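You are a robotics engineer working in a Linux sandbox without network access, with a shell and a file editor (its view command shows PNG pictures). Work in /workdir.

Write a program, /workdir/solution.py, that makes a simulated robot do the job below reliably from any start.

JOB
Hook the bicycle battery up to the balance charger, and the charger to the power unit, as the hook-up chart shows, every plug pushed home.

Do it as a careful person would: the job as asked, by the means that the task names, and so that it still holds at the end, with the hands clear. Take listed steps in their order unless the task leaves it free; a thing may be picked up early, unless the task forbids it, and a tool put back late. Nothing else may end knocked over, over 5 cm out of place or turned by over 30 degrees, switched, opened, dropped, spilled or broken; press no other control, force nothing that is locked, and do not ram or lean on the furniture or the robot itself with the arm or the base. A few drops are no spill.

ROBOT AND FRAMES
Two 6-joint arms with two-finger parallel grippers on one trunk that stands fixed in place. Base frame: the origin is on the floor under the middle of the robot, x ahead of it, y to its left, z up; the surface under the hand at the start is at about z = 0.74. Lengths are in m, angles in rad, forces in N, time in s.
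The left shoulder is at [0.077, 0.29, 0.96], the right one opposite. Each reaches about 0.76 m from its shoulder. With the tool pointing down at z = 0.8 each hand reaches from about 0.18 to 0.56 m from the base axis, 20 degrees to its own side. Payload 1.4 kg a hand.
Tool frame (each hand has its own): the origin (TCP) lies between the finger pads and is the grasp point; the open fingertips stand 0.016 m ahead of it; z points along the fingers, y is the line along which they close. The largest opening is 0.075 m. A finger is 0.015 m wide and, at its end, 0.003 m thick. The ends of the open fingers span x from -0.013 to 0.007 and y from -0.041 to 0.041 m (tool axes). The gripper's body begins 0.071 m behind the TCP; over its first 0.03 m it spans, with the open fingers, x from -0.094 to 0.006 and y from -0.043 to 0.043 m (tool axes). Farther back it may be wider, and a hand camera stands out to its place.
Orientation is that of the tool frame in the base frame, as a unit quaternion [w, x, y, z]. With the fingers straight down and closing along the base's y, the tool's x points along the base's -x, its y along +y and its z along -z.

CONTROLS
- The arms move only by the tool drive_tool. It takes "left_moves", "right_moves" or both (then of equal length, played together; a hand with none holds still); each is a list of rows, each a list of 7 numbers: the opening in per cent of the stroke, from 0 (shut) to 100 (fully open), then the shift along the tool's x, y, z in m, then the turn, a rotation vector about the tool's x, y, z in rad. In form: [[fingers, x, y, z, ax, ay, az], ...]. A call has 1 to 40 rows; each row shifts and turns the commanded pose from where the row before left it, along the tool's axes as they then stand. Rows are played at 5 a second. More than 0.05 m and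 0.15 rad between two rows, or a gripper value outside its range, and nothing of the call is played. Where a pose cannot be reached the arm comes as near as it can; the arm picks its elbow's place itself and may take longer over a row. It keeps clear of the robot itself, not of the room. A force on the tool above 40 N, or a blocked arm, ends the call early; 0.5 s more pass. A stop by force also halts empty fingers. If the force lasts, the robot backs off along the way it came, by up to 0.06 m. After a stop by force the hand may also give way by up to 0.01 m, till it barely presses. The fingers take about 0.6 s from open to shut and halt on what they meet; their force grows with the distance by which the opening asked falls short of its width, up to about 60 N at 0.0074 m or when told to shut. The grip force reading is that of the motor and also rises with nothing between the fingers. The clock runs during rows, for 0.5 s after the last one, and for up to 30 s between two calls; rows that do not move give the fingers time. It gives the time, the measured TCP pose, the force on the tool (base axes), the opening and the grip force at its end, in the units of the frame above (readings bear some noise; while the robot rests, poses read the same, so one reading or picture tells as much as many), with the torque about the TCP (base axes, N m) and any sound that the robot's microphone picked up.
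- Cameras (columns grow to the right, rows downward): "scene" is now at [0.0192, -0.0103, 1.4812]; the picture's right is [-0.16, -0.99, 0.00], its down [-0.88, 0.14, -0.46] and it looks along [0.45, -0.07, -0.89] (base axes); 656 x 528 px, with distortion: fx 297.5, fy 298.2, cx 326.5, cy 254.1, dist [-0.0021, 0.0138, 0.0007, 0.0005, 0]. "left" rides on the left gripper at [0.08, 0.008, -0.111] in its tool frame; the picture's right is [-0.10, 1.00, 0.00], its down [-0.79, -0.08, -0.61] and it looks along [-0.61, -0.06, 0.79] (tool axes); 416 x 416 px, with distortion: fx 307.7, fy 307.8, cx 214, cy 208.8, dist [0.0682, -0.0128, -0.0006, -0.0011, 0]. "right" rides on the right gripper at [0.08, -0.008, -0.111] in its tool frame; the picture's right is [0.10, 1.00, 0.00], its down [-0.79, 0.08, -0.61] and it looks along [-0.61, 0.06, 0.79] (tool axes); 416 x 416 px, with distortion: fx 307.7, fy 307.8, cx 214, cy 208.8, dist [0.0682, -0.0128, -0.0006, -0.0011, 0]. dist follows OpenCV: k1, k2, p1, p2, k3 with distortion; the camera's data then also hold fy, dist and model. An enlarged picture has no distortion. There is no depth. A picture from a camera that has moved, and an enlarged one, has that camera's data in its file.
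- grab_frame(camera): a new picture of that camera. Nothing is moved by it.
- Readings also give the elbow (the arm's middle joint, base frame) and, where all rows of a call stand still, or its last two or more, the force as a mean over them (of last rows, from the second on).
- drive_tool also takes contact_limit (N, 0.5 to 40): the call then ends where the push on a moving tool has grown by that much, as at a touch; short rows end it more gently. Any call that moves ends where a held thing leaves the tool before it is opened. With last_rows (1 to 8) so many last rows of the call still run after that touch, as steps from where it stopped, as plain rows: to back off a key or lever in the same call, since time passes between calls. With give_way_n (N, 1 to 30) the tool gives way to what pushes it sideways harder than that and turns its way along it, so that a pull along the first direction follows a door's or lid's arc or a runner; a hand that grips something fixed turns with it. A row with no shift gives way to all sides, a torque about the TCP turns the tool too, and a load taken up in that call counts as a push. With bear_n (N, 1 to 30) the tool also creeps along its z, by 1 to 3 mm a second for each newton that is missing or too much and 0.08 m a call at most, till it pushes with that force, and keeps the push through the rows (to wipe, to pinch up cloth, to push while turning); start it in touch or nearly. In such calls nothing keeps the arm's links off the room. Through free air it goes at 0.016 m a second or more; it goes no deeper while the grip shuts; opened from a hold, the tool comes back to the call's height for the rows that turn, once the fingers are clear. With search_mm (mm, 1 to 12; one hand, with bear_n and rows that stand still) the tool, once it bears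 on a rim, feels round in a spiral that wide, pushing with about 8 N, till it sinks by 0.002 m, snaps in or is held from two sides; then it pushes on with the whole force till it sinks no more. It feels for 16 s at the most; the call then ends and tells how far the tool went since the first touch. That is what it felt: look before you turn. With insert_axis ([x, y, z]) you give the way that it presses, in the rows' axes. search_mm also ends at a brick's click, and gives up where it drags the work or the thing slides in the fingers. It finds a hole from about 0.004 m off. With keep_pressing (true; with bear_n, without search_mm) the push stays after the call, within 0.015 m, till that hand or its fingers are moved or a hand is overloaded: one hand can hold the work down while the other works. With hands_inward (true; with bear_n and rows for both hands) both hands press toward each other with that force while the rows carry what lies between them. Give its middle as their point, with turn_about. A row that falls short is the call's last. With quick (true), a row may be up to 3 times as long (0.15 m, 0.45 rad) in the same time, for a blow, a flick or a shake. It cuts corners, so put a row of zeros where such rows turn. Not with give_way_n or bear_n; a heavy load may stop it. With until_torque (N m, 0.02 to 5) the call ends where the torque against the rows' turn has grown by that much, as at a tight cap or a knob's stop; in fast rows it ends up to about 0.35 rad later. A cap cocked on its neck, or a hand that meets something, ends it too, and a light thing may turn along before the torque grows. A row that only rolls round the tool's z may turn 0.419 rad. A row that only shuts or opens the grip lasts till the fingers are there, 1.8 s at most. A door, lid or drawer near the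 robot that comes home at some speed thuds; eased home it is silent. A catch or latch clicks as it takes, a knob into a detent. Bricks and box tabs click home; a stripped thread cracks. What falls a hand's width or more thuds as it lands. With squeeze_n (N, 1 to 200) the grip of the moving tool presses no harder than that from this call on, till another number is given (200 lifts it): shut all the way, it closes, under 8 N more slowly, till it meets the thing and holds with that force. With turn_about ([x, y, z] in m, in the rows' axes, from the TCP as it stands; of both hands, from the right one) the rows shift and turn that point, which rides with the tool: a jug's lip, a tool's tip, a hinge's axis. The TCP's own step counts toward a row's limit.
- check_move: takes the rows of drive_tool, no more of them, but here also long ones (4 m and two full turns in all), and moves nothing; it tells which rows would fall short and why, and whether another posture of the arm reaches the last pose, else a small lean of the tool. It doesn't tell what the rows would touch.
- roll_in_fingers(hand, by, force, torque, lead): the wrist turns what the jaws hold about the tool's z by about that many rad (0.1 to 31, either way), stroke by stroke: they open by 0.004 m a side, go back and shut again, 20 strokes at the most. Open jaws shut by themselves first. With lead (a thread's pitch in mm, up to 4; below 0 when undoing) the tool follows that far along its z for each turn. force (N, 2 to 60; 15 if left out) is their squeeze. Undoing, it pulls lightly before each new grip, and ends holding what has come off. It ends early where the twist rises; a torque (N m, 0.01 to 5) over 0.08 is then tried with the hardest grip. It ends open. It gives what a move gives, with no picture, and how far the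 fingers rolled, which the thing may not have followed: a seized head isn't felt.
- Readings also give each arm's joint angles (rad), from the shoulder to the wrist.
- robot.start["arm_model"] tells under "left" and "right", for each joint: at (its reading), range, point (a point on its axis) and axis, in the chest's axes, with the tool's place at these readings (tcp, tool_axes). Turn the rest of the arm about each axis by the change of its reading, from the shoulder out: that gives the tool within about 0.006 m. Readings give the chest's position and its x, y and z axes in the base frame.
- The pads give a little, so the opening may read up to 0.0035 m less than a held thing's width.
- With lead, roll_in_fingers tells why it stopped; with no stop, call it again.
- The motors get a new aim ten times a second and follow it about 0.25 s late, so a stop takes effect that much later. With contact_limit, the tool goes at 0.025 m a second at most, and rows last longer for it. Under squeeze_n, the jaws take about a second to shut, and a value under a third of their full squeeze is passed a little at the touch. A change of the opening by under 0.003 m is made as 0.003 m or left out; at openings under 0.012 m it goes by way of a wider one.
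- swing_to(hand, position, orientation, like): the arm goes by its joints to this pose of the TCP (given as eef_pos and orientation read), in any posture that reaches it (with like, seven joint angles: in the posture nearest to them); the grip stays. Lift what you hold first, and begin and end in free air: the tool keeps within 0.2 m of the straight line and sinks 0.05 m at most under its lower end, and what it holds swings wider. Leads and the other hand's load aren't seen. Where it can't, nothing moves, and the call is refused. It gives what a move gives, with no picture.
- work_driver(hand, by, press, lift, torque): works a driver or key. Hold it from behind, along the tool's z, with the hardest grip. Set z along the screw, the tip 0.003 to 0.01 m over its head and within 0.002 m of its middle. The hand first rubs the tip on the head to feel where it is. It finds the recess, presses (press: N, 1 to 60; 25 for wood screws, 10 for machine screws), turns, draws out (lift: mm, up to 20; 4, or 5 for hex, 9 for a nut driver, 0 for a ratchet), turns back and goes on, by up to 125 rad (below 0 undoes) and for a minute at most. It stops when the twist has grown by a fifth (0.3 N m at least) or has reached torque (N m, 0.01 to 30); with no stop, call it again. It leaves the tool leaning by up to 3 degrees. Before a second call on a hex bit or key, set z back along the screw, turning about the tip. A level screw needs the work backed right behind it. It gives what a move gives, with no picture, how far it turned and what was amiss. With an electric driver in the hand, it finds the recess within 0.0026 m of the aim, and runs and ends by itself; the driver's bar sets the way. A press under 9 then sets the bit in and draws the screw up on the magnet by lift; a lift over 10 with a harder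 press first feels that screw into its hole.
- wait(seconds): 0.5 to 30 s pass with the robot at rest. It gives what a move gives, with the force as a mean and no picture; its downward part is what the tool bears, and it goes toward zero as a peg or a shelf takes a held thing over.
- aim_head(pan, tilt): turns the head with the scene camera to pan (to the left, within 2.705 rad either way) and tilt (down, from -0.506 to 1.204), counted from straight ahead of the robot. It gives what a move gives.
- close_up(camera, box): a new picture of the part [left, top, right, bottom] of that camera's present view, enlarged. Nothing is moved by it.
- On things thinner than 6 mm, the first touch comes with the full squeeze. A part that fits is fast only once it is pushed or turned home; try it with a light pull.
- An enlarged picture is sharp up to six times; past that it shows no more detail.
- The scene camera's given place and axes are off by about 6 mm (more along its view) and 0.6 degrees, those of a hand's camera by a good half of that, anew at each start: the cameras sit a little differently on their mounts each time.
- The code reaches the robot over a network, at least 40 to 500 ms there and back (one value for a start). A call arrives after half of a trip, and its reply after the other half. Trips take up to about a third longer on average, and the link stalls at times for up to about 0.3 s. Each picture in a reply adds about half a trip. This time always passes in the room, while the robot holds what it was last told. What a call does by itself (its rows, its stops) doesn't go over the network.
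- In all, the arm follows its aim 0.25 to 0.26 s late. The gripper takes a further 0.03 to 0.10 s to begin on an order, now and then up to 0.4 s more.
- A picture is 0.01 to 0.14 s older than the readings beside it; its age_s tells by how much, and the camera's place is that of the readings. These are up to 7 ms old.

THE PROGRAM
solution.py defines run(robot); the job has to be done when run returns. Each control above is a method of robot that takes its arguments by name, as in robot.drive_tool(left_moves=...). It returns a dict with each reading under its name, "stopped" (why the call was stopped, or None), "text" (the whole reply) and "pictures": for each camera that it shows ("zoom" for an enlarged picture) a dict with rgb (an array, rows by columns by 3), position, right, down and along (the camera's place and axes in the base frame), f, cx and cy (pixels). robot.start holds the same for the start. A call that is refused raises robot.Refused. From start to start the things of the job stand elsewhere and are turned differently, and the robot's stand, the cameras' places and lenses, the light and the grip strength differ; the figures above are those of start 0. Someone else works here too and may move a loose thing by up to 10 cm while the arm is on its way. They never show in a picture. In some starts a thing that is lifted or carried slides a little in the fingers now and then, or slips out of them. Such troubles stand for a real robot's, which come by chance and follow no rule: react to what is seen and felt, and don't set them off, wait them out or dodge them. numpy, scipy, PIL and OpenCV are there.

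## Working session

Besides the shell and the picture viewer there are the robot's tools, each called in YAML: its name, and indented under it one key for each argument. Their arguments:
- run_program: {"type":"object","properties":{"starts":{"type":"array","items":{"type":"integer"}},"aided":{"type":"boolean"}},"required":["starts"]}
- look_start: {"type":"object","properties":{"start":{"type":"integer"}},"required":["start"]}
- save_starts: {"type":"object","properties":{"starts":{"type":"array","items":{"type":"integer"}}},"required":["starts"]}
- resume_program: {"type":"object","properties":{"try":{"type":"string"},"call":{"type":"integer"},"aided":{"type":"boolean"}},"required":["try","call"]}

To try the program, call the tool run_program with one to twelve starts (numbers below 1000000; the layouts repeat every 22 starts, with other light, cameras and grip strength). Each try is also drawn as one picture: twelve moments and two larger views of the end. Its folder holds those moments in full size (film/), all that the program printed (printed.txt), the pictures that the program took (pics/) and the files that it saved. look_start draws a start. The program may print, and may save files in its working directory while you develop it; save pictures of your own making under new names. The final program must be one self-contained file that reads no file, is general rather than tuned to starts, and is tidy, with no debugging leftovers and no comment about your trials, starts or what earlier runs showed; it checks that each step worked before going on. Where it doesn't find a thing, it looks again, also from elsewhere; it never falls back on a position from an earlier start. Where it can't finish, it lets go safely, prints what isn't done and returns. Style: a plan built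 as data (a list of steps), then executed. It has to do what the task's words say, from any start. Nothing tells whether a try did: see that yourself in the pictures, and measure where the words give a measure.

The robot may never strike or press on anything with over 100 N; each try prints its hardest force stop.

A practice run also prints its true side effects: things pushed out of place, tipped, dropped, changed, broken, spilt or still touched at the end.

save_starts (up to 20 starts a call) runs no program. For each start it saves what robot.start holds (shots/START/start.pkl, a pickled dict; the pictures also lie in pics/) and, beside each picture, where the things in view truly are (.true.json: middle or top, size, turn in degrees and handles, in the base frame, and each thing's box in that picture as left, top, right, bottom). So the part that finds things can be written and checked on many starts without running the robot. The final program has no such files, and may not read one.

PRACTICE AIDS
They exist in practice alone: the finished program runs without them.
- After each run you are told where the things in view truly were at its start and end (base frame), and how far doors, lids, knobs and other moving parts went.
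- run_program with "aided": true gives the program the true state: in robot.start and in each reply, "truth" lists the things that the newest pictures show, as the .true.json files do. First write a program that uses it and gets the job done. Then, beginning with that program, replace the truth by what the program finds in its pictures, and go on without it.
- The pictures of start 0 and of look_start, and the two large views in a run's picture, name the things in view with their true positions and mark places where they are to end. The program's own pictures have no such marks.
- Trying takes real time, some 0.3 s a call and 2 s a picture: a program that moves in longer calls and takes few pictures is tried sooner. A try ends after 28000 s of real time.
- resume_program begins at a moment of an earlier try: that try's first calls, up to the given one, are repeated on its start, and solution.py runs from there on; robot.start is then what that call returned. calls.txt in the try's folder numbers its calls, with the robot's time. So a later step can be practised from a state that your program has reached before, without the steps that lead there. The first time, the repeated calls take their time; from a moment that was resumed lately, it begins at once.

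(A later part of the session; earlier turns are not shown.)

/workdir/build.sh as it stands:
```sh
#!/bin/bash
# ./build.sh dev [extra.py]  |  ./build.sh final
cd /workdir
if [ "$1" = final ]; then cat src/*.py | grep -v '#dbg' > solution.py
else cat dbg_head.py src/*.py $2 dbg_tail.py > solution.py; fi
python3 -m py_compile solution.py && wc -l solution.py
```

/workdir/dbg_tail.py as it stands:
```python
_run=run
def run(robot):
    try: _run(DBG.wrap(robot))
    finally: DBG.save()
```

View /workdir/v/a.png

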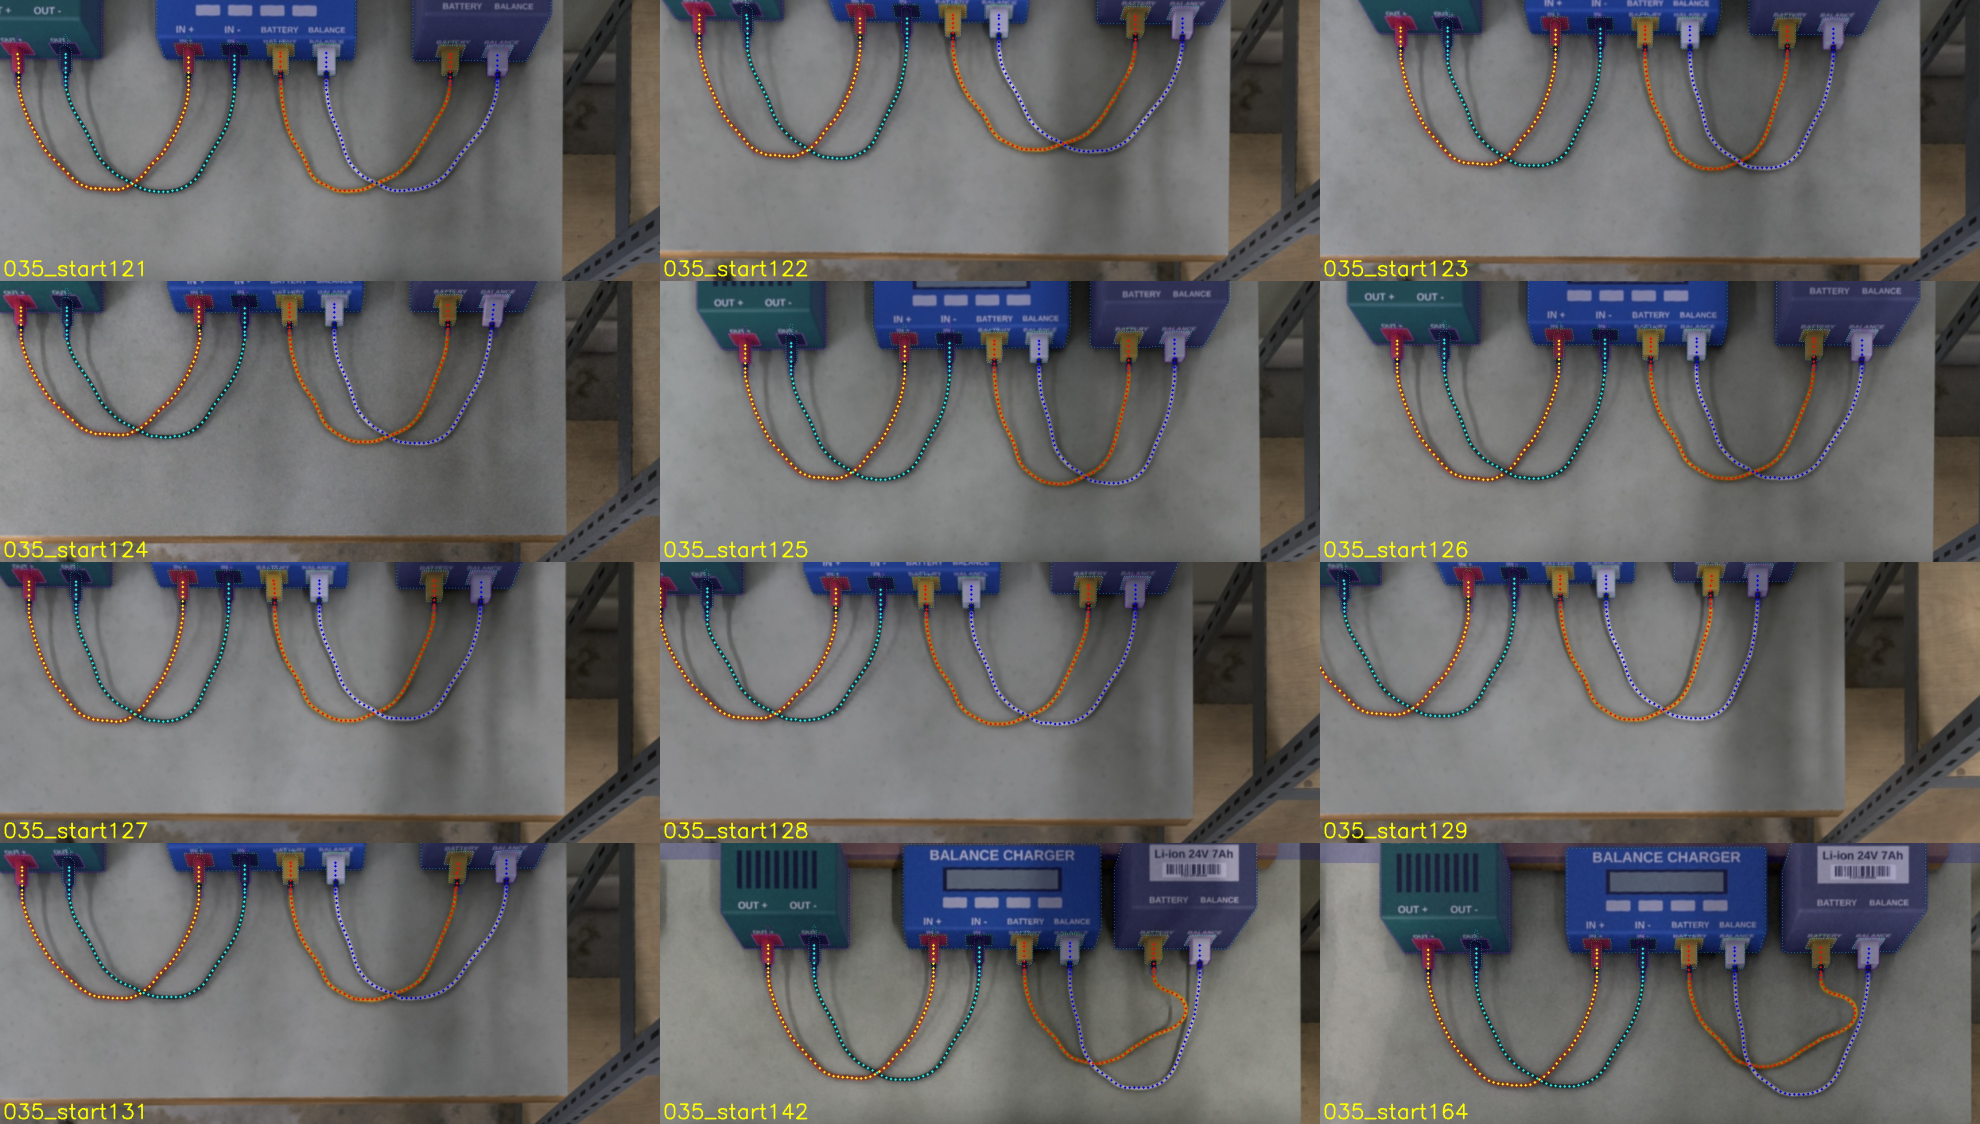

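```bash
cd /workdir && ./build.sh final && awk 'length>120' solution.py; grep -n DBG solution.py; wc solution.py; cat solution.py | sed -n 1,520p
```

```text
1346 solution.py
 1346  8356 67800 solution.py
"""Hooks the battery up to the balance charger, and the charger to the power unit.

The head's camera finds the devices, plugs and leads before every move. A hand's camera then
guides the grasp and the way into the socket. The plan is the list of steps in run().
"""
import collections
import itertools

import cv2
import numpy as np
from scipy import ndimage, sparse
from scipy.sparse.csgraph import dijkstra
from scipy.spatial.transform import Rotation

MM = 0.001
DEG = np.pi / 180
BENCH = 0.74


class Trouble(Exception):
    """A step did not work."""


# ---------------------------------------------------------------- poses

def pose(shift=(0, 0, 0), turn=(0, 0, 0)):
    """4 x 4 pose from a shift and a rotation vector."""
    T = np.eye(4)
    T[:3, :3] = cv2.Rodrigues(np.array(turn, float))[0]
    T[:3, 3] = shift
    return T


def inverse(T):
    return np.linalg.inv(T)


def apply(T, points):
    return np.asarray(points) @ T[:3, :3].T + T[:3, 3]


def turn_of(T):
    return Rotation.from_matrix(T[:3, :3]).as_rotvec()


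def offset(A, B):
    """Shift and turn that lead from pose A to pose B, in A's axes."""
    D = inverse(A) @ B
    return np.r_[D[:3, 3], turn_of(D)]


def yaw_of(T):
    return np.arctan2(T[1, 0], T[0, 0])


def distance(A, B):
    """How far two poses are apart, seen from above."""
    return np.linalg.norm((A - B)[:2, 3])


def spread(shift_mm, turn_deg):
    """Standard deviations of a pose's six freedoms."""
    return np.r_[np.broadcast_to(shift_mm, 3) * MM, np.broadcast_to(turn_deg, 3) * DEG]


def hand_pose(position, yaw, tilt):
    """Tool pose with the fingers down, tilted forward, and closing across the heading."""
    return pose(position, (0, 0, yaw)) @ pose(turn=(0, np.pi - tilt, 0))


def raised(T, height):
    return pose((0, 0, height)) @ T


def first(item):
    return item[0]


# ---------------------------------------------------------------- shapes
# A shape is a list of convex parts (tint, points). A later part hides the outline of an
# earlier one, and parts of one tint merge. A tint weighs red, green and blue so that the
# sum is higher inside the part than around it.

TINTS = {
    "red": (1.0, -0.5, -0.5),
    "yellow": (0.5, 0.5, -1.0),
    "brass": (0.1, 1.2, -1.3),
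    "white": (0.5, 0.5, 0.5),
    "black": (-0.33, -0.33, -0.33),
    "green": (-1.5, 2.0, -0.5),
    "blue": (-1.2, 0.0, 1.2),
    "grey": (-1.4, -0.4, 1.0),
    "dull": (0.8, -0.5, -0.5),      # black or brass before green or blue
}
FINGERTIP = np.array([6, 0, 16.5]) * MM     # the corner that comes nearest to the bench


def block(x, y, z, rounding=0.0):
    """Points of a box with rounded edges, from its three ranges in mm."""
    ways = np.array([w for w in itertools.product((-1, 0, 1), repeat=3) if any(w)], float)
    ways /= np.linalg.norm(ways, axis=1, keepdims=True)
    corners = np.array(list(itertools.product(*[(a + rounding, b - rounding) for a, b in (x, y, z)])))
    return np.unique((corners[:, None] + rounding * ways).reshape(-1, 3), axis=0) * MM


def lathe(sides, *rings):
    """Points of a prism along x, from rings (x, radius) in mm."""
    angles = (np.arange(sides) + 0.5) * 2 * np.pi / sides
    return np.array([(x, r * np.cos(a), r * np.sin(a)) for x, r in rings for a in angles]) * MM


class Plug:
    """A kind of plug. Its frame is where it is gripped, x along the pin, z up."""

    def __init__(self, colour, length, width, nose):
        self.colour, self.width, self.nose = colour, width * MM, nose[0] * MM
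        self.round = len(nose) == 2
        rear, front, tip = -9, length - 9, length - 9 + nose[0]
        self.tip = pose((tip * MM, 0, 0))
        self.chin = np.array([front, 0, -6]) * MM       # the edge that it tips over
        if self.round:
            self.shape = [("brass", lathe(16, (front, nose[1] / 2), (tip - 2, nose[1] / 2), (tip, 1))),
                          (colour, lathe(8, (front - 0.7, 6.4), (rear + 3.3, 6.4), (rear, 4.2)))]
        else:
            y, z = nose[1] / 2, nose[2] / 2
            self.shape = [(colour, block((front, tip), (-y, y), (-z, z))),
                          (colour, block((rear, front), (-width / 2, width / 2), (-5.85, 5.85), 1.25))]
        self.shape += [("black", lathe(12, (rear, 3.7), (rear - 7, 2.9))),
                       (None, lathe(8, (rear - 7, 2.8), (rear - 14, 3.2)))]
        dull = ("brass", "black") if colour == "black" else ("brass",)
        self.silhouette = [("dull" if tint in dull else tint, points) for tint, points in self.shape]
        self.core = np.array([(x, y * width, 0) for x in range(rear + 3, front - 2, 2) for y in (-0.3, 0, 0.3)]) * MM

    def at_depth(self, depth):
        """Its pose in a socket's frame with the tip this far in."""
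        return pose((depth, 0, 0)) @ inverse(self.tip)


PLUGS = {
    "red": Plug("red", 30, 11.8, nose=(15, 3.9)),
    "black": Plug("black", 30, 11.8, nose=(15, 3.9)),
    "yellow": Plug("yellow", 26, 17.9, nose=(8, 14, 6.6)),
    "white": Plug("white", 26, 21, nose=(7, 17, 3.9)),
}
HOLES = {"yellow": (15.0, 7.7), "white": (18.7, 5.3)}
SOCKET_HEIGHT = 20.0


class Device:
    """A box with sockets. Its frame is on the bench under the middle of its front, x inward."""

    def __init__(self, tint, width, height, rim, sockets):
        self.bounds = np.array([(0, -width / 2, 0), (100, width / 2, height)]) * MM
        self.sockets = {colour: pose((0, y * MM, SOCKET_HEIGHT * MM)) for colour, y in sockets.items()}
        self.shape = [(tint, block((0, 100), (-width / 2, width / 2), (-0.3, height - 0.3), 4.2))]
        for colour, socket in self.sockets.items():
            y, z = np.array([16.0, 10.95]) - {"white": 0.05, "black": rim + 0.45}.get(colour, rim)
            self.shape.append((colour, apply(socket, block((0, 0), (-y, y), (-z, z)))))
            if colour in HOLES:
                y, z = np.array(HOLES[colour]) / 2
                hole = block((0, 0), (-y, y), (-z, z))
            else:
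                hole = lathe(20, (0, 2.0))
            self.shape.append(("hole", apply(socket, hole)))


TINTS["hole"] = TINTS["black"]
DEVICES = {
    "power unit": Device("green", 130, 70, 0.45, {"red": 28, "black": -28}),
    "charger": Device("blue", 230, 42, 0.1, {"red": 81, "black": 27, "yellow": -27, "white": -81}),
    "battery": Device("grey", 140, 80, 0.5, {"yellow": 28, "white": -28}),
}


def hand_shape(gap):
    """The fingertips, the fingers and the gripper's body in the tool frame."""
    tip = [(6, 0, 16), (-5, 0, 16), (6, 2.5, 17.1), (6, 3.2, 15.7), (6, 6.9, -5), (6, 0, -5), (-23.8, 0.3, -5)]
    root = [(6, 6.9, -5), (6, 0, -5), (-23.8, 0, -5), (-50, -0.5, -38), (7, 25, -54), (7, 28, -71),
            (7, 0, -71), (-90, 0, -71)]
    parts = []
    for tint, points in (("black", tip), (None, root)):
        finger = np.array(points) * MM + (0, gap / 2, 0)
        parts += [(tint, finger), (tint, finger * (1, -1, 1))]
    return parts + [(None, block((-94, 7), (-55, 55), (-110, -62)))]


def grasp_pose(tilt, shift=0.0):
    """The tool's pose in a plug's frame, with the fingertips on the bench beside it."""
    return hand_pose((shift - 4 * MM, 0, -5.4 * MM), 0, tilt) @ pose(-FINGERTIP)


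def hand_points(gap):
    """Points all over the fingers, the gripper's body and the camera."""
    parts = [points for _, points in hand_shape(gap)] + [block((60, 100), (-30, 30), (-140, -98))]
    return np.concatenate([np.linspace(a, b, 15) for points in parts for a, b in itertools.combinations(points, 2)])


# ---------------------------------------------------------------- vision

BENCH_GREY = 120


def camera_pose(picture):
    return pose(picture["position"], turn_of(np.column_stack([picture[k] for k in ("right", "down", "along")])))


class View:
    """A picture without distortion, its camera's pose, and the pixels known to be covered."""

    def __init__(self, rgb, focal, centre, camera):
        self.rgb = cv2.GaussianBlur(rgb.astype(np.float32), (0, 0), 0.7)
        self.focal, self.centre, self.camera = focal, np.array(centre, float), camera
        self.covered = np.zeros(rgb.shape[:2], np.uint8)
        self.maps = {}

    def project(self, points):
        local = apply(inverse(self.camera), points)
        return self.centre + self.focal * local[..., :2] / np.maximum(local[..., 2:], 0.01)

    def cover(self, shape, T, margin=1.0 * MM):
        """Marks the pixels that this shape takes up."""
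        self.maps = {}
        for _, points in shape:
            points = apply(T, points)
            hull = cv2.convexHull(self.project(points).round().astype(np.int32))
            width = 2 * margin * self.focal / np.linalg.norm(points.mean(0) - self.camera[:3, 3])
            cv2.fillConvexPoly(self.covered, hull, 1)
            cv2.polylines(self.covered, [hull], True, 1, int(width) + 1)

    def shows(self, pixels):
        u, v = pixels.round().astype(int).T
        rows, columns = self.covered.shape
        inside = (u > 2) & (v > 2) & (u < columns - 3) & (v < rows - 3)
        return inside & (self.covered[v.clip(0, rows - 1), u.clip(0, columns - 1)] == 0)

    def colours_at(self, pixels):
        u, v = pixels.round().astype(int).clip(0, np.array(self.rgb.shape[1::-1]) - 1).T
        return self.rgb[v, u]

    def outline(self, shape, T, spacing):
        """Samples along the shape's outline: points in its frame, pixels, outward normals, tints."""
        hulls = []
        for _, points in shape:
            pixels = self.project(apply(T, points))
            order = cv2.convexHull(pixels.astype(np.float32), returnPoints=False)[:, 0]
            sides = np.roll(pixels[order], -1, 0) - pixels[order]
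            lengths = np.linalg.norm(sides, axis=1) + 1e-9
            hulls.append((points[order], pixels[order], sides[:, ::-1] * (1, -1) / lengths[:, None], lengths))
        samples = []
        for i, (tint, _) in enumerate(shape):
            if tint is None:
                continue
            corners, _, normals, lengths = hulls[i]
            ends = np.cumsum(lengths)
            count = int(np.clip(ends[-1] / spacing, 8, 160))
            way = (np.arange(count) + 0.5) * ends[-1] / count
            side = np.searchsorted(ends, way)
            rest = ((ends[side] - way) / lengths[side])[:, None]
            points = rest * corners[side] + (1 - rest) * np.roll(corners, -1, 0)[side]
            pixels = self.project(apply(T, points))
            free = np.ones(count, bool)
            for j, (other, _) in enumerate(shape):
                if j > i or (j < i and other == tint):
                    free &= ((pixels[:, None] - hulls[j][1]) * hulls[j][2]).sum(2).max(1) > 1.0
            samples.append((points[free], pixels[free], normals[side][free], np.full(free.sum(), tint, object)))
        return [np.concatenate(column) for column in zip(*samples)]

    def edge_maps(self, tint, cell):
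        """For 16 directions, how clearly an edge of this tint passes near each cell of the picture."""
        if (tint, cell) not in self.maps:
            small = cv2.resize(self.rgb, None, fx=1 / cell, fy=1 / cell, interpolation=cv2.INTER_AREA)
            value = small @ np.float32(TINTS[tint])
            light = cv2.blur(small.mean(2), (3, 3)) + 10
            slope = [cv2.Sobel(value, -1, *d, scale=-0.25) / light for d in ((1, 0), (0, 1))]
            size = np.hypot(*slope) + 1e-6
            covered = cv2.resize(self.covered, small.shape[1::-1], interpolation=cv2.INTER_NEAREST) > 0
            maps = []
            for angle in np.arange(16) * np.pi / 8:
                agreement = np.maximum(slope[0] * np.cos(angle) + slope[1] * np.sin(angle), 0) / size
                clear = (size ** 2 / (size ** 2 + 0.18 ** 2) * agreement ** 4).astype(np.float32)
                clear[covered] = 0.25
                maps.append(0.7 * cv2.dilate(clear, np.ones((3, 3))) + 0.3 * clear)
            self.maps[tint, cell] = maps
        return self.maps[tint, cell]

    def search(self, shape, guesses, reach, cell):
        """Slides each guessed pose across the view by up to reach. Gives (score, pose), best first."""
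        found = []
        for T in guesses:
            metres = cell * apply(inverse(self.camera), T[:3, 3])[2] / self.focal
            r = int(np.clip(reach / metres, 1, 90))
            _, pixels, normals, tints = self.outline(shape, T, 2 * cell)
            directions = np.round(np.arctan2(normals[:, 1], normals[:, 0]) * 8 / np.pi).astype(int) % 16
            score = np.zeros((2 * r + 1, 2 * r + 1), np.float32)
            for (u, v), direction, tint in zip((pixels // cell).astype(int) - r, directions, tints):
                part = self.edge_maps(tint, cell)[direction][max(v, 0):max(v + 2 * r + 1, 0),
                                                             max(u, 0):max(u + 2 * r + 1, 0)]
                score[max(-v, 0):, max(-u, 0):][:part.shape[0], :part.shape[1]] += part - 0.25
            v, u = np.unravel_index(score.argmax(), score.shape)
            shift = self.camera[:3, :2] @ (u - r, v - r) * metres
            found.append((score[v, u] / len(pixels) + 0.25, pose(shift) @ T))
        return sorted(found, key=lambda item: -item[0])

    def edges_near(self, pixels, normals, tints, window):
        """Distance along each normal to the likeliest edge of its tint, and that edge's clearness."""
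        steps = np.arange(-int(2 * window) - 3, int(2 * window) + 4)
        along = normals[:, ::-1] * (1, -1)
        colours = 0
        for aside in (-1.5, 0, 1.5):
            grid = ((pixels + aside * along)[:, None] + steps[:, None] * normals[:, None]).astype(np.float32)
            colours = colours + cv2.remap(self.rgb, grid, None, cv2.INTER_LINEAR,
                                          borderMode=cv2.BORDER_REPLICATE) / 3
        value = (colours * np.array([TINTS[t] for t in tints])[:, None]).sum(2)
        drop = value[:, :-2] - value[:, 2:]
        drop = np.maximum(drop, -0.6 * drop * (tints == "white")[:, None])      # white may lie in shadow
        before, here, after = drop[:, :-2], drop[:, 1:-1], drop[:, 2:]
        contrast = np.maximum(here, 0) / (colours.mean(2)[:, 2:-2] + 10)
        clear = contrast ** 2 / (contrast ** 2 + 0.15 ** 2) * (here >= before) * (here > after)
        best = np.arange(len(pixels)), (clear * np.exp(-0.5 * (steps[2:-2] / window) ** 2)).argmax(1)
        bend = np.minimum(before[best] - 2 * here[best] + after[best], -1e-6)
        return steps[2:-2][best[1]] + np.clip(0.5 * (before[best] - after[best]) / bend, -0.5, 0.5), clear[best]

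    def fit(self, shape, T, prior, sigma, windows=(6, 4, 3, 2, 1.5, 1.5)):
        """Lays the outline on the picture's edges. Gives the share of it that fits, and the pose."""
        share = 0.0
        for window in windows:
            samples = self.outline(shape, T, 3)
            points, pixels, normals, tints = [column[self.shows(samples[1])] for column in samples]
            if len(points) < 12:
                return 0.0, T
            apart, clear = self.edges_near(pixels, normals, tints, window)
            edges = pixels + apart[:, None] * normals

            def misses(trial):
                return ((self.project(apply(trial, points)) - edges) * normals).sum(1)

            slopes = np.column_stack([(misses(T @ pose(d[:3], d[3:])) - misses(T)) / 1e-5
                                      for d in np.eye(6) * 1e-5])
            for _ in range(4):
                miss = misses(T)
                weighted = slopes.T * (clear ** 2 / (1 + (miss / (0.6 * window)) ** 2) ** 2)
                step = -np.linalg.solve(weighted @ slopes + np.diag(sigma ** -2.0),
                                        weighted @ miss - offset(T, prior) / sigma ** 2)
                T = T @ pose(step[:3], step[3:])
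            share = np.mean((abs(misses(T)) < 1.3) & (clear > 0.25))
        return share, T

    def likeness(self, shape, T):
        """From 0 to 1, how well the picture has this shape's outline at this pose."""
        _, pixels, normals, tints = self.outline(shape, T, 2)
        apart, clear = self.edges_near(pixels, normals, tints, 1.5)
        return np.mean((abs(apart) < 1.3) * np.minimum(2 * clear, 1) * self.shows(pixels))

    def colouring(self, plug, T):
        """From 0 to 1, how well the picture has this plug's colour at this pose."""
        return np.sqrt(np.mean(has_colour(self.colours_at(self.project(apply(T, plug.core))), plug.colour)))


def has_colour(rgb, colour):
    """Whether pixels have the colour of this lead."""
    r, g, b = np.moveaxis(rgb / BENCH_GREY, -1, 0)
    plain = rgb.max(-1) < 1.5 * rgb.min(-1)
    return {"red": r > 1.8 * g, "yellow": (g > 1.6 * b) & (r > g),
            "white": plain & (g > 0.8), "black": plain & (g < 0.7)}[colour]


class Camera:
    """Takes enlarged pictures, with their colours balanced on the grey of the bench."""

    def __init__(self, robot, name):
        self.robot, self.name, self.lens = robot, name, robot.start["pictures"][name]
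        self.gains = np.ones(3)

    def view(self, place, point, radius):
        """What lies around a point, seen by the camera at this place."""
        x, y, z = apply(inverse(place), point)
        size = np.array(self.lens["rgb"].shape[1::-1])
        half = size * min(self.lens["f"] * radius / z / size[0], 0.5)
        middle = np.clip(np.array([x, y]) * self.lens["f"] / z + (self.lens["cx"], self.lens["cy"]), half, size - half)
        box = np.r_[middle - half, middle + half].round().astype(int).tolist()
        picture = self.robot.close_up(camera=self.name, box=box)["pictures"]["zoom"]
        return View(picture["rgb"] * self.gains, picture["f"], (picture["cx"], picture["cy"]), place)

    def balance(self, view):
        self.gains *= BENCH_GREY / np.median(view.rgb[view.covered == 0], axis=0)


# ---------------------------------------------------------------- arms

STIFFNESS = np.array([80, 80, np.inf, 80, 10, 10, 10])      # of the joints, N m / rad
STICKING = np.array([3, 15, 0, 6, 6, 8, 5]) * 1e-3          # lead that a joint needs to keep moving, rad
CREEP = np.array([3, 1.2, 1, 3, 5, 1.5, 1.5]) * 1e-3        # way over which that lead builds up, rad
MOST_GIVE = 0.5                                             # of a joint under load, rad
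STROKE = 75 * MM


class Arm:
    """Moves one arm, making up for the offsets, friction and softness of its joints."""

    def __init__(self, robot, side):
        self.robot, self.side = robot, side
        self.model = {key: np.array(value, float) for key, value in robot.start["arm_model"][side].items()}
        self.chest = np.array(robot.start["chest position"])
        self.offsets, self.sag = np.zeros(7), np.zeros(7)
        self.read(robot.start)
        self.aim, self.opening = self.joints, self.gap

    def kinematics(self, joints):
        """The tool's pose and its Jacobian."""
        T, axes, points = pose(self.chest), [], []
        for axis, point, angle in zip(self.model["axis"], self.model["point"], joints - self.model["at"]):
            axes.append(T[:3, :3] @ axis)
            points.append(apply(T, point))
            T = T @ pose(point, axis * angle) @ pose(-point)
        T = T @ pose(self.model["tcp"], turn_of(self.model["tool_axes"].T))
        return T, np.vstack([np.cross(axes, T[:3, 3] - points).T, np.transpose(axes)])

    def joints_for(self, target):
        """Joint angles that come nearest to this pose, and how far they miss it."""
        joints, weights = self.joints, np.array([1, 1, 1, 0.3, 0.3, 0.3])
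        for _ in range(40):
            T, J = self.kinematics(joints)
            miss = weights * np.r_[(target - T)[:3, 3], turn_of(target @ inverse(T))]
            if np.linalg.norm(miss) < 1e-5:
                break
            J = J * weights[:, None]
            step = J.T @ np.linalg.solve(J @ J.T + 1e-4 * np.eye(6), miss)
            joints = np.clip(joints + step / max(1, abs(step).max() / 0.3), *self.model["range"].T + self.offsets)
        return joints, np.linalg.norm(miss)

    def read(self, reply):
        self.reply, self.gap = reply, reply[self.side + "_finger_gap"]
        joints = np.array(reply[self.side + "_joint angles"])
        T, J = self.kinematics(joints)
        self.joints = joints + np.linalg.pinv(J[:3]) @ (reply[self.side + "_eef_pos"] - T[:3, 3]) + self.offsets
        self.tool = self.kinematics(self.joints)[0]

    def correct(self, tool):
        """Takes note of where the tool is seen to be."""
        change = self.joints_for(tool)[0] - self.joints
        self.offsets, self.aim = self.offsets + change, self.aim + change
        self.read(self.reply)

    def rows(self, aims):
        path = [self.kinematics(aim - self.offsets)[0] for aim in [self.aim, *aims]]
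        fingers = float(np.clip(100 * self.opening / STROKE, 0, 100))
        return {self.side + "_moves": [[fingers] + offset(a, b).tolist() for a, b in zip(path, path[1:])]}

    def reaches(self, *targets):
        """Whether the arm gets to all these poses, short of being stretched out or meeting the robot."""
        goals, misses = zip(*map(self.joints_for, targets))
        if max(misses) > 1 * MM or min(goal[3] for goal in goals) < 0.6:
            return False
        text = self.robot.check_move(**self.rows(goals))["text"]
        return "every row is in reach" in text

    def drive(self, aims):
        """Plays one row for each set of joint angles."""
        for start in range(0, len(aims), 40):
            part = aims[start:start + 40]
            self.read(self.robot.drive_tool(**self.rows(part)))
            self.aim = part[-1]
            if self.reply["stopped"] or "out of reach" in self.reply["text"]:
                self.aim = self.joints
            if self.reply["stopped"]:
                raise Trouble(self.reply["stopped"])

    def ramp(self, *aims, pace=0.045):
        """Leads the joints' aim evenly through new ones."""
        rows = []
        for start, end in zip((self.aim,) + aims, aims):
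            rows += list(np.linspace(start, end, int(abs(end - start).max() / pace) + 2)[1:])
        self.drive(rows + rows[-1:])

    def lead_for(self, change):
        """How far the aim has to run ahead of each joint for it to make this change."""
        return self.sag + STICKING * np.tanh(change / CREEP)

    def move(self, *targets, speed=0.15):
        """Goes through free air along straight lines."""
        goals = [self.joints]
        for start, end in zip((self.tool,) + targets, targets):
            way = offset(start, end)
            count = int(max(np.linalg.norm(way[:3]), 0.3 * np.linalg.norm(way[3:])) / (0.2 * speed)) + 1
            for part in np.linspace(0, way, count + 1)[1:]:
                goal, miss = self.joints_for(start @ pose(part[:3], part[3:]))
                goals.append(goal)
            if miss > 10 * MM:
                raise Trouble(f"the {self.side} arm does not reach that far")
        aims = [goal + self.lead_for(goal - before) for before, goal in zip(goals, goals[1:])]
        self.drive([(self.aim + aims[0]) / 2, *aims, aims[-1]])
        self.aim = self.joints + np.clip(self.aim - self.joints, -STICKING - 0.012, STICKING + 0.012)
        if np.linalg.norm((self.tool - targets[-1])[:3, 3]) > 25 * MM:
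            raise Trouble(f"the {self.side} arm did not get there")

    def settle(self, target, tolerance, tries):
        """Creeps to a pose close by."""
        goal = self.joints_for(target)[0]
        for _ in range(tries):
            if np.linalg.norm(offset(self.tool, target) * (1, 1, 1, 0.03, 0.03, 0.03)) < tolerance:
                break
            change = goal - self.joints
            self.ramp(goal + self.lead_for(change))
            rest = goal - self.joints
            self.sag = np.clip(self.sag + np.where(rest * change > 0, 0.6, 0.25) * rest, -0.03, 0.03)

    def advance(self, target):
        """Goes on a short way in about the same direction, so that the joints keep their lead."""
        self.ramp(self.aim + self.joints_for(target)[0] - self.joints)

    def bearing(self, target, line, force, lead=None):
        """The aim with which the tool bears on something at this pose, along the line's x axis."""
        goal = self.joints_for(target)[0]
        lead = self.lead_for(goal - self.joints) if lead is None else lead
        J = self.kinematics(goal)[1]
        give = J.T @ np.r_[line[:3, 0], np.cross((line - target)[:3, 3], line[:3, 0])] / STIFFNESS
        return goal + lead + give * min(force, MOST_GIVE / abs(give).max())

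    def press(self, target, line, force, lead=None, pace=0.005):
        self.ramp(self.bearing(target, line, force, lead), pace=pace)
```

```bash
cd /workdir && sed -n 520,960p solution.py
```

```text
        self.ramp(self.bearing(target, line, force, lead), pace=pace)

    def relax(self, kept=0.0):
        """Takes off the load where the tool stands, but for this share of it."""
        self.ramp(kept * self.aim + (1 - kept) * (self.joints + self.sag))

    def grip(self, opening):
        self.opening = opening
        self.drive([self.aim] * 2)


# ---------------------------------------------------------------- hands

PARKING = {"left": hand_pose((0.22, 0.43, 1.03), 0, 20 * DEG), "right": hand_pose((0.26, -0.32, 1.03), 0, 20 * DEG)}
NEAR_TRUNK = 0.36
DOWNWARD = pose(turn=(0, np.pi / 2, 0))
PUSHES = ((8, 0), (14, 0), (20, 0), (20, 2), (22, 3), (22, 3), (22, 4))     # force in N, rocking in degrees


class Hand(Arm):
    """An arm with its camera and the plug that it holds."""

    def __init__(self, robot, side):
        super().__init__(robot, side)
        self.camera = Camera(robot, side)
        self.mount = inverse(self.tool) @ camera_pose(self.camera.lens)
        self.plug, self.held, self.lodged = None, None, False

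    def view(self, T, radius, hide_fingers=True):
        view = self.camera.view(self.tool @ self.mount, T[:3, 3], radius)
        if hide_fingers:
            view.cover(hand_shape(self.plug.width if self.plug else self.gap), self.tool, 0.5 * MM)
        return view

    def find_mount(self):
        """Where the camera sits on the hand, from where it sees the fingertips, and how sure that is."""
        view, shape = self.view(self.tool @ pose(FINGERTIP), self.gap / 2 + 18 * MM, False), hand_shape(self.gap)
        guesses = [pose(view.camera[:3, 2] * depth * MM) @ self.tool for depth in range(-12, 13, 2)]
        share, T = max([view.fit(shape, T, self.tool, spread(5, 0.3))
                        for _, T in view.search(shape, guesses, 12 * MM, 2)[:3]], key=first)
        view.cover(shape, T)
        self.camera.balance(view)
        return share, inverse(T) @ view.camera

    def find_device(self, shape, expected, socket, radius):
        """The pose of a device as this hand sees it."""
        view = self.view(expected @ socket, radius)
        if self.plug:
            view.cover(self.plug.shape, self.tool @ self.held)
        fits = [view.fit(shape, expected, expected, spread(10, 0.5))]
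        if fits[0][0] < 0.85:
            guesses = [view.camera @ pose((0, 0, depth * MM), (0, 0, roll * DEG)) @ inverse(view.camera)
                       @ expected @ pose(turn=(0, pitch * DEG, 0))
                       for depth in (-12, 0, 12) for roll in (-6, -3, 0, 3, 6) for pitch in (-4, 0, 4)]
            guesses += [expected @ pose((0, aside * MM, 0)) for aside in (-100, -55, 55, 100)]
            fits += [view.fit(shape, T, expected, spread(15, (2, 1, 2)), (10, 8, 6, 4, 3, 2, 1.5, 1.5))
                     for _, T in view.search(shape, guesses, radius / 3, 4)[:3]]
        share, T = max(fits, key=first)
        if share < 0.5:
            raise Trouble("the device is not where it was seen")
        return T

    def find_plug(self, plug, expected, reach):
        """The pose of a plug that is to be gripped. It lies level, unless its lead lifts its tail."""
        view = self.view(expected, 25 * MM + reach)

        def best_fit(prior, play):
            guesses = [pose(view.camera[:3, 2] * depth * reach) @ prior @ pose(turn=(0, 0, yaw * DEG))
                       for depth in (-0.5, 0, 0.5) for yaw in (-10, -5, 0, 5, 10)]
            fits = [view.fit(plug.shape, T, prior, spread((10, 10, 2), (0.5, play, 5)))[1]
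                    for _, T in view.search(plug.shape, guesses, reach, 4)[:3]]
            return max([(view.likeness(plug.shape, T) * (0.6 + 0.4 * view.colouring(plug, T)), T) for T in fits],
                       key=first)

        score, T = best_fit(expected, 0.5)
        if score < 0.85:
            priors = [expected @ pose(plug.chin, (0, pitch * DEG + np.arcsin(expected[2, 0]), 0)) @ pose(-plug.chin)
                      for pitch in (0, 6, 12, 18)]
            pitched = max([best_fit(prior, 1) for prior in priors], key=first)
            if pitched[0] > score + 0.15:
                score, T = pitched
        if score < 0.3:
            raise Trouble(f"the {plug.colour} plug is not where it was seen")
        return T

    def find_held(self):
        """Measures how the plug sits between the fingers, and follows it if it has slid."""
        shape, expected = self.plug.silhouette, self.tool @ self.held
        view = self.view(expected, 30 * MM)
        guesses = [expected @ pose((x * MM, 0, 0), (0, pitch * DEG, 0))
                   for pitch in range(-24, 25, 4) for x in (-5, 0, 5)]
        slid_share, slid = max([view.fit(shape, guess, expected, spread((1, 0.5, 1), (0.3, 5, 0.3)))
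                                for _, guess in view.search(shape, guesses, 10 * MM, 3)[:3]], key=first)
        share, T = max([view.fit(shape, guess, expected, spread((2, 0.5, 0.05), (0.3, 3, 0.3)))
                        for guess in [slid] + [expected @ pose((x * MM, 0, 0)) for x in (-3, 0, 3)]], key=first)
        if slid_share > share + 0.12:
            share, T = slid_share, slid
        if share < 0.3 or not self.grips(self.plug):
            raise Trouble(f"the {self.plug.colour} plug has slipped")
        self.held = inverse(self.tool) @ T

    def grips(self, plug):
        return -2.5 * MM < self.gap - plug.width < 0.3 * MM

    def close_on(self, plug, held):
        self.grip(0)
        if not self.grips(plug):
            raise Trouble(f"the fingers have not closed on the {plug.colour} plug alone")
        self.plug, self.held = plug, held

    def take(self, plug, T, grasp, margin):
        """Comes down on a plug that lies on the bench, looking on the way, and lifts it."""
        self.opening = plug.width + 2 * margin
        self.move(raised(T @ grasp, 70 * MM), raised(T @ grasp, 32 * MM))
        T = self.find_plug(plug, T, 25 * MM)
        for leeway in (5 * MM, 7 * MM, 10 * MM):
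            self.move(raised(T @ grasp, 16 * MM), speed=0.04)
            self.settle(raised(T @ grasp, 15 * MM), 1.5 * MM, 2)
            T = self.find_plug(plug, T, 8 * MM)
            self.move(raised(T @ grasp, 2 * MM), speed=0.03)
            self.press(raised(T @ grasp, -3 * MM), T @ DOWNWARD, 2)
            T = self.find_plug(plug, T, 6 * MM)
            miss = offset(T, self.tool @ inverse(grasp))
            if abs(miss[0]) < leeway and abs(miss[1]) < margin and miss[2] < 5 * MM:
                break
        else:
            raise Trouble(f"the fingers do not get round the {plug.colour} plug")
        self.relax(kept=0.3)
        sunk = miss[2] if miss[2] < -2.5 * MM else 0.0      # the fingertips pass a lifted tail
        self.close_on(plug, inverse(pose((miss[0], 0, sunk)) @ grasp))
        self.move(raised(self.tool, 15 * MM), speed=0.05)

    def carry(self, T):
        """Takes the plug over the other leads, and well in front of the devices, to this pose."""
        here = self.tool @ self.held
        tops = [raised(place, BENCH + 45 * MM - place[2, 3]) for place in (here, T)]
        back = pose((min(T[0, 3] - here[0, 3], 0), 0, 0)) @ tops[0]
        self.move(*[place @ inverse(self.held) for place in (tops[0], back, tops[1], T)], speed=0.08)

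    def lay(self, T, over=False):
        """Lays the plug on the bench; on a short way it stays low, unless it has to go over a lead."""
        if over or np.linalg.norm((self.tool @ self.held - T)[:2, 3]) > 50 * MM:
            self.carry(raised(T, 6 * MM))
        else:
            self.move(raised(T, 6 * MM) @ inverse(self.held), speed=0.04)
        self.press(raised(T, -3 * MM) @ inverse(self.held), T @ DOWNWARD, 1.5)
        self.let_go()

    def let_go(self):
        self.relax()
        self.plug, self.lodged = None, False
        self.grip(self.gap + 9 * MM)

    def park(self):
        """Goes up and out of the head camera's way."""
        if abs(offset(self.tool, PARKING[self.side])[:3]).max() > 20 * MM:
            if self.tool[2, 3] < BENCH + 0.1:
                back = np.clip(self.tool[0, 3] - NEAR_TRUNK, 0, 8 * MM)
                self.move(pose((-back, 0, 40 * MM)) @ self.tool, speed=0.06)
            self.move(raised(self.tool, max(BENCH + 0.13 - self.tool[2, 3], 0)), PARKING[self.side], speed=0.18)


class Insertion:
    """Guides the plug in a hand into a socket by the hand's camera."""

    def __init__(self, hand, shape, device, socket):
        self.hand, self.shape, self.device, self.socket = hand, shape, device, socket
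        self.mouth, self.lead = device @ socket, None

    def look(self, radius=85 * MM):
        """Finds the device anew; notes how deep a held plug's tip is and how far off the socket's axis."""
        hand = self.hand
        self.device = hand.find_device(self.shape, self.device, self.socket, radius)
        if abs(offset(self.mouth, self.device @ self.socket)[1]) > 30 * MM:
            raise Trouble("the device has been moved")
        self.mouth = self.device @ self.socket
        if hand.plug:
            self.depth, *self.aside = offset(self.mouth, hand.tool @ hand.held @ hand.plug.tip)[:3]
            hand.lodged = self.depth > 2 * MM

    def tool_at(self, depth, rise=0.0, aside=0.0):
        return self.mouth @ pose((0, aside, rise)) @ self.hand.plug.at_depth(depth) @ inverse(self.hand.held)

    def show_place(self):
        """The tool's pose at which the camera sees the plug against the plain face beside the socket."""
        plug = self.hand.plug
        spot = np.array([0, 27 if plug.colour in ("black", "white") else -27, 16 if plug.round else 8]) * MM
        camera = offset(self.hand.held @ plug.tip, self.hand.mount)[:3]
        x, y, z = spot - camera * 30 * MM / camera[0]
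        return self.tool_at(x, z, y)

    def inspect(self):
        """Measures how the plug sits in the fingers."""
        self.hand.move(self.show_place(), speed=0.05)
        self.hand.settle(self.show_place(), 2.5 * MM, 3)
        self.hand.find_held()

    def enter(self, rise):
        """Steers the tip into the socket in short steps. Tells whether it stayed on the axis."""
        self.hand.move(self.tool_at(-34 * MM, rise), self.tool_at(-22 * MM, rise), speed=0.04)
        self.hand.advance(self.tool_at(-16 * MM, rise))
        for depth in (-11, -7, -4, -1.5, 2):
            self.look()
            if depth > -11 and np.hypot(*self.aside) > 6 * MM:
                raise Trouble(f"something is in the way of the {self.hand.plug.colour} plug")
            if depth < 0:
                self.lead = self.hand.aim - self.hand.joints
            self.hand.advance(self.tool_at(depth * MM, 0.75 * rise + 0.25 * self.aside[1], 0.25 * self.aside[0]))
        self.hand.press(self.tool_at(5 * MM, rise), self.mouth, 3, lead=self.lead, pace=0.02)
        self.look()
        return np.hypot(*self.aside) < 3 * MM

    def take_hold(self, plug, depth, grasp):
        """Grips a plug that sits so deep in the socket."""
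        hand, grasp_in_socket = self.hand, plug.at_depth(depth) @ grasp
        hand.opening = plug.width + 22 * MM
        hand.move(*[pose((-15 * MM, 0, height * MM)) @ self.mouth @ grasp_in_socket for height in (70, 35)])
        for height in (16, 4, 0):
            self.look(130 * MM)
            hand.move(raised(self.mouth @ grasp_in_socket, height * MM), speed=0.03)
            hand.settle(raised(self.mouth @ grasp_in_socket, height * MM), 1 * MM, 2)
        hand.close_on(plug, inverse(grasp))
        self.look()
        hand.held = inverse(hand.tool) @ self.mouth @ plug.at_depth(depth)

    def stroke(self, force, rocking):
        """Pushes once, rocking the plug about its tip while it bears the whole force."""
        hand, home = self.hand, self.tool_at(self.hand.plug.nose)
        tip = hand.held @ hand.plug.tip
        rocked = [home @ tip @ pose(turn=rocking * DEG * np.array([0, np.sin(angle), np.cos(angle)])) @ inverse(tip)
                  for angle in np.arange(6) * np.pi / 3]
        aims = [hand.bearing(T, self.mouth, force, self.lead) for T in ([home, *rocked, home] if rocking else [home])]
        try:
            hand.ramp(*aims, hand.bearing(home, self.mouth, 3, self.lead))
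        except Trouble:     # while the plug is held, a stop only ends the stroke
            self.lead = np.zeros(7)
            if not hand.grips(hand.plug):
                raise

    def push_home(self, pushes):
        """Pushes in strokes of growing force till the plug snaps in. Tells whether it is home."""
        nose = self.hand.plug.nose
        for force, rocking in pushes:
            for _ in range(5):
                before = self.mouth
                self.stroke(force, rocking)
                if "snap" in self.hand.reply["text"]:
                    self.hand.lodged = True
                    return True
                self.look()
                least = min(nose - (6.5 if rocking else 9.5) * MM, 5 * MM)
                if np.hypot(*self.aside) > 3 * MM or self.depth < least:
                    return False
                device_slid = np.linalg.norm(offset(before, self.mouth) / spread(10, 5)) > 1
                if not device_slid:
                    break
        return self.depth > nose - 2 * MM

    def back_off(self):
        """Draws the tip back, unless it is too deep in for that. Tells whether it came free."""
        if self.depth > 6 * MM:
            return False
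        self.hand.press(self.tool_at(self.depth), self.mouth, 0, pace=0.02)
        self.hand.move(self.tool_at(-10 * MM), speed=0.04)
        self.look()
        if self.depth > 0:
            return False
        self.hand.move(self.tool_at(-30 * MM, 5 * MM), speed=0.04)
        return True


# ---------------------------------------------------------------- survey of the bench

PLUG_HEIGHT = 6 * MM
LEAD_HEIGHT = 9 * MM
LEAD_LENGTH = 0.35
AREA = np.array([(0.15, -0.50), (0.78, 0.58)])
GRAIN = 0.7 * MM


def flat(x, y, height, yaw):
    """A level pose at this height over the bench."""
    return pose((x, y, BENCH + height), (0, 0, yaw))


def plan_view(views):
    """Joins views from one place into one that looks straight down; later ones lie on top."""
    place = views[0].camera[:3, 3]
    camera = pose(place, np.array([1, -1, 0]) * np.pi / np.sqrt(2))
    focal, centre = (place[2] - BENCH) / GRAIN, (AREA[1] - place[:2])[::-1] / GRAIN
    rays = camera[:3, :3] @ np.column_stack([np.eye(3, 2), [*-centre, focal]])
    rgb = np.zeros((*((AREA[1] - AREA[0]) / GRAIN).astype(int), 3), np.float32)
    for view in views:
        warp = np.column_stack([view.focal * np.eye(3, 2), [*view.centre, 1]]) @ view.camera[:3, :3].T @ rays
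        cv2.warpPerspective(view.rgb, warp, rgb.shape[1::-1], rgb, cv2.INTER_LINEAR | cv2.WARP_INVERSE_MAP,
                            cv2.BORDER_TRANSPARENT)
    return View(rgb, focal, centre, camera)


def way_along(line):
    return np.r_[0, np.linalg.norm(np.diff(line, axis=0), axis=1).cumsum()]


def bow(A, B):
    """Points along the bow that a lead takes between plugs at these two poses."""
    t = np.linspace(0, 1, 120)[:, None]
    weights = np.hstack([(1 - t) ** 3, 3 * t * (1 - t) ** 2, 3 * t ** 2 * (1 - t), t ** 3])
    for reach in np.arange(0.03, 0.3, 0.01):
        handle = np.array([(-9 * MM, 0, 0), (-reach, 0, 0)])
        points = weights @ np.vstack([apply(A, handle), apply(B, handle[::-1])])
        if way_along(points)[-1] > LEAD_LENGTH:
            break
    return points


def room(points, plug, T, stretch=(-18 * MM, 28 * MM)):
    """How far these points stay from a stretch of a plug that lies at this pose."""
    x, y, _ = apply(inverse(T), points).T
    return np.hypot(x - x.clip(*stretch), np.maximum(abs(y) - plug.width / 2, 0)).min(initial=1.0)


def lack(space, wanted):
    return max(0.0, 1 - space / wanted)


def cheapest_way(cost, start, end):
    """The cells (column, row) along the cheapest way across a map."""
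    cells, cost = np.arange(cost.size).reshape(cost.shape), cost.ravel()
    width = cells.shape[1]
    steps = {1: 1, width: 1, width - 1: np.sqrt(2), width + 1: np.sqrt(2)}
    graph = sparse.diags([(cost[step:] + cost[:-step]) * length for step, length in steps.items()], list(steps))
    previous = dijkstra(graph, directed=False, indices=cells[end[1], end[0]], return_predecessors=True)[1]
    way = [cells[start[1], start[0]]]
    while previous[way[-1]] >= 0:
        way.append(previous[way[-1]])
    return np.column_stack(np.divmod(way, width)[::-1])


def crossings(line, other):
    """The pairs of steps at which, seen from above, two lines cross."""
    def parted(a, b):
        steps, ways = np.diff(a, axis=0)[:, None], b - a[:-1, None]
        return np.diff(steps[..., 0] * ways[..., 1] > steps[..., 1] * ways[..., 0], axis=1)

    return np.argwhere(parted(line, other) & parted(other, line).T)


class Survey:
    """What the head's camera shows. Sockets, and the plugs meant for them, go by (device, colour)."""

    def __init__(self, views, least, earlier):
        self.view, self.least = plan_view(views), least
        self.devices, self.depths, self.plugs = {}, {}, {}
        for name in ("charger", "power unit", "battery"):
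            self.find_device(name, [earlier.devices[name]] if earlier else [])
        behind = self.view.project(apply(self.devices["charger"], (0.11, 0, 0)))[1]
        self.view.covered[:max(int(behind), 0)] = 1
        self.marks = self.mark_leads()
        for colour, plug in PLUGS.items():
            empty = [key for key in self.ends(colour) if key not in self.depths]
            loose = self.find_loose(plug, len(empty))
            if len(loose) < len(empty):
                empty = [key for key in empty if not self.find_seated(key, yaws=(-21, -14, -7, 7, 14, 21))]
            self.pair_off(empty, loose)
        self.loose = {key: T for key, T in self.plugs.items() if key not in self.depths}
        self.leads = {colour: self.find_lead(colour) for colour in PLUGS}
        courses = {colour: self.trace(colour) for colour in PLUGS if set(self.ends(colour)) <= set(self.plugs)}
        self.courses = {colour: course for colour, course in courses.items() if way_along(course)[-1] > LEAD_LENGTH}
        self.tops = {pair: self.find_tops(*pair) for pair in itertools.permutations(self.courses, 2)}

    @staticmethod
    def ends(colour):
        return [(name, colour) for name, device in DEVICES.items() if colour in device.sockets]

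    @classmethod
    def twin(cls, key):
        return next(end for end in cls.ends(key[1]) if end != key)

    def socket(self, key):
        return self.devices[key[0]] @ DEVICES[key[0]].sockets[key[1]]

    def home(self, key):
        """The pose of the plug when it is home."""
        return self.socket(key) @ PLUGS[key[1]].at_depth(PLUGS[key[1]].nose)

    def is_home(self, key):
        deep = self.depths.get(key, 0) > PLUGS[key[1]].nose - 2 * MM
        return deep and abs(offset(self.socket(key), self.plugs[key])[5]) < 7 * DEG

    def shape_of(self, name):
        """A device's shape, with the plugs in its sockets hiding parts of it."""
        return DEVICES[name].shape + [
            (None, apply(socket @ PLUGS[colour].at_depth(self.depths[name, colour]), points))
            for colour, socket in DEVICES[name].sockets.items() if (name, colour) in self.depths
            for _, points in PLUGS[colour].shape[1:]]

    def far_end(self, key):
        """The pose of the other plug of this plug's lead; if that is hidden, where it belongs."""
        return self.plugs.get(self.twin(key), self.home(self.twin(key)))

    def obstacles(self, key):
        """Points all over the other leads and over the far end of this plug's own."""
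        far_end = np.vstack([PLUGS[key[1]].core * 1.4, np.linspace(0, (-70 * MM, 0, 0), 20)])
        others = [points for colour, points in self.leads.items() if colour != key[1]]
        return np.vstack([apply(self.far_end(key), far_end), *others])

    def finger_room(self, key, shift=0.0):
        return room(self.obstacles(key), PLUGS[key[1]], self.plugs[key], (shift - 12 * MM, shift + 7 * MM))

    def touching(self, key):
        """The colours of the other leads that lie on this loose plug or hard beside it."""
        return [colour for colour, points in self.leads.items()
                if colour != key[1] and key in self.loose and room(points, PLUGS[key[1]], self.loose[key]) < 6 * MM]

    def lead_after(self, key, T):
        """How a lead will lie once this plug of it is at a new pose; a short move shifts only its near part."""
        even = bow(T, self.far_end(key))
        if key[1] not in self.courses:
            return even
        course, stops = self.courses[key[1]][::1 if key == self.ends(key[1])[0] else -1], way_along(even)
        now = np.column_stack([np.interp(stops + 24 * MM, way_along(course), values) for values in course.T])
        return now + (even - now) * np.exp(-(stops[:, None] / (0.04 + 4 * distance(T, self.plugs[key]))) ** 2)

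    def rooms_after(self, key, T):
        """How far a lead will stay from each loose plug once this plug of it is at a new pose."""
        lead = self.lead_after(key, T)
        return {other: room(lead[:30] if other[1] == key[1] else lead, PLUGS[other[1]], place)
                for other, place in self.loose.items() if other != key}

    @classmethod
    def end_towards(cls, colour, other):
        """The end of a lead that is on the side of another lead."""
        sockets = DEVICES["charger"].sockets
        return cls.ends(colour)[int(sockets[other][1, 3] < sockets[colour][1, 3])]

    def meetings(self, key):
        """For each other lead: its colour, how often it has to cross this plug's lead in the end,
        how often it does now, and how often it still does when this plug is lifted."""
        for (colour, other), tops in self.tops.items():
            if colour == key[1]:
                nearest = tops[:1] if key == self.ends(colour)[0] else tops[-1:]
```

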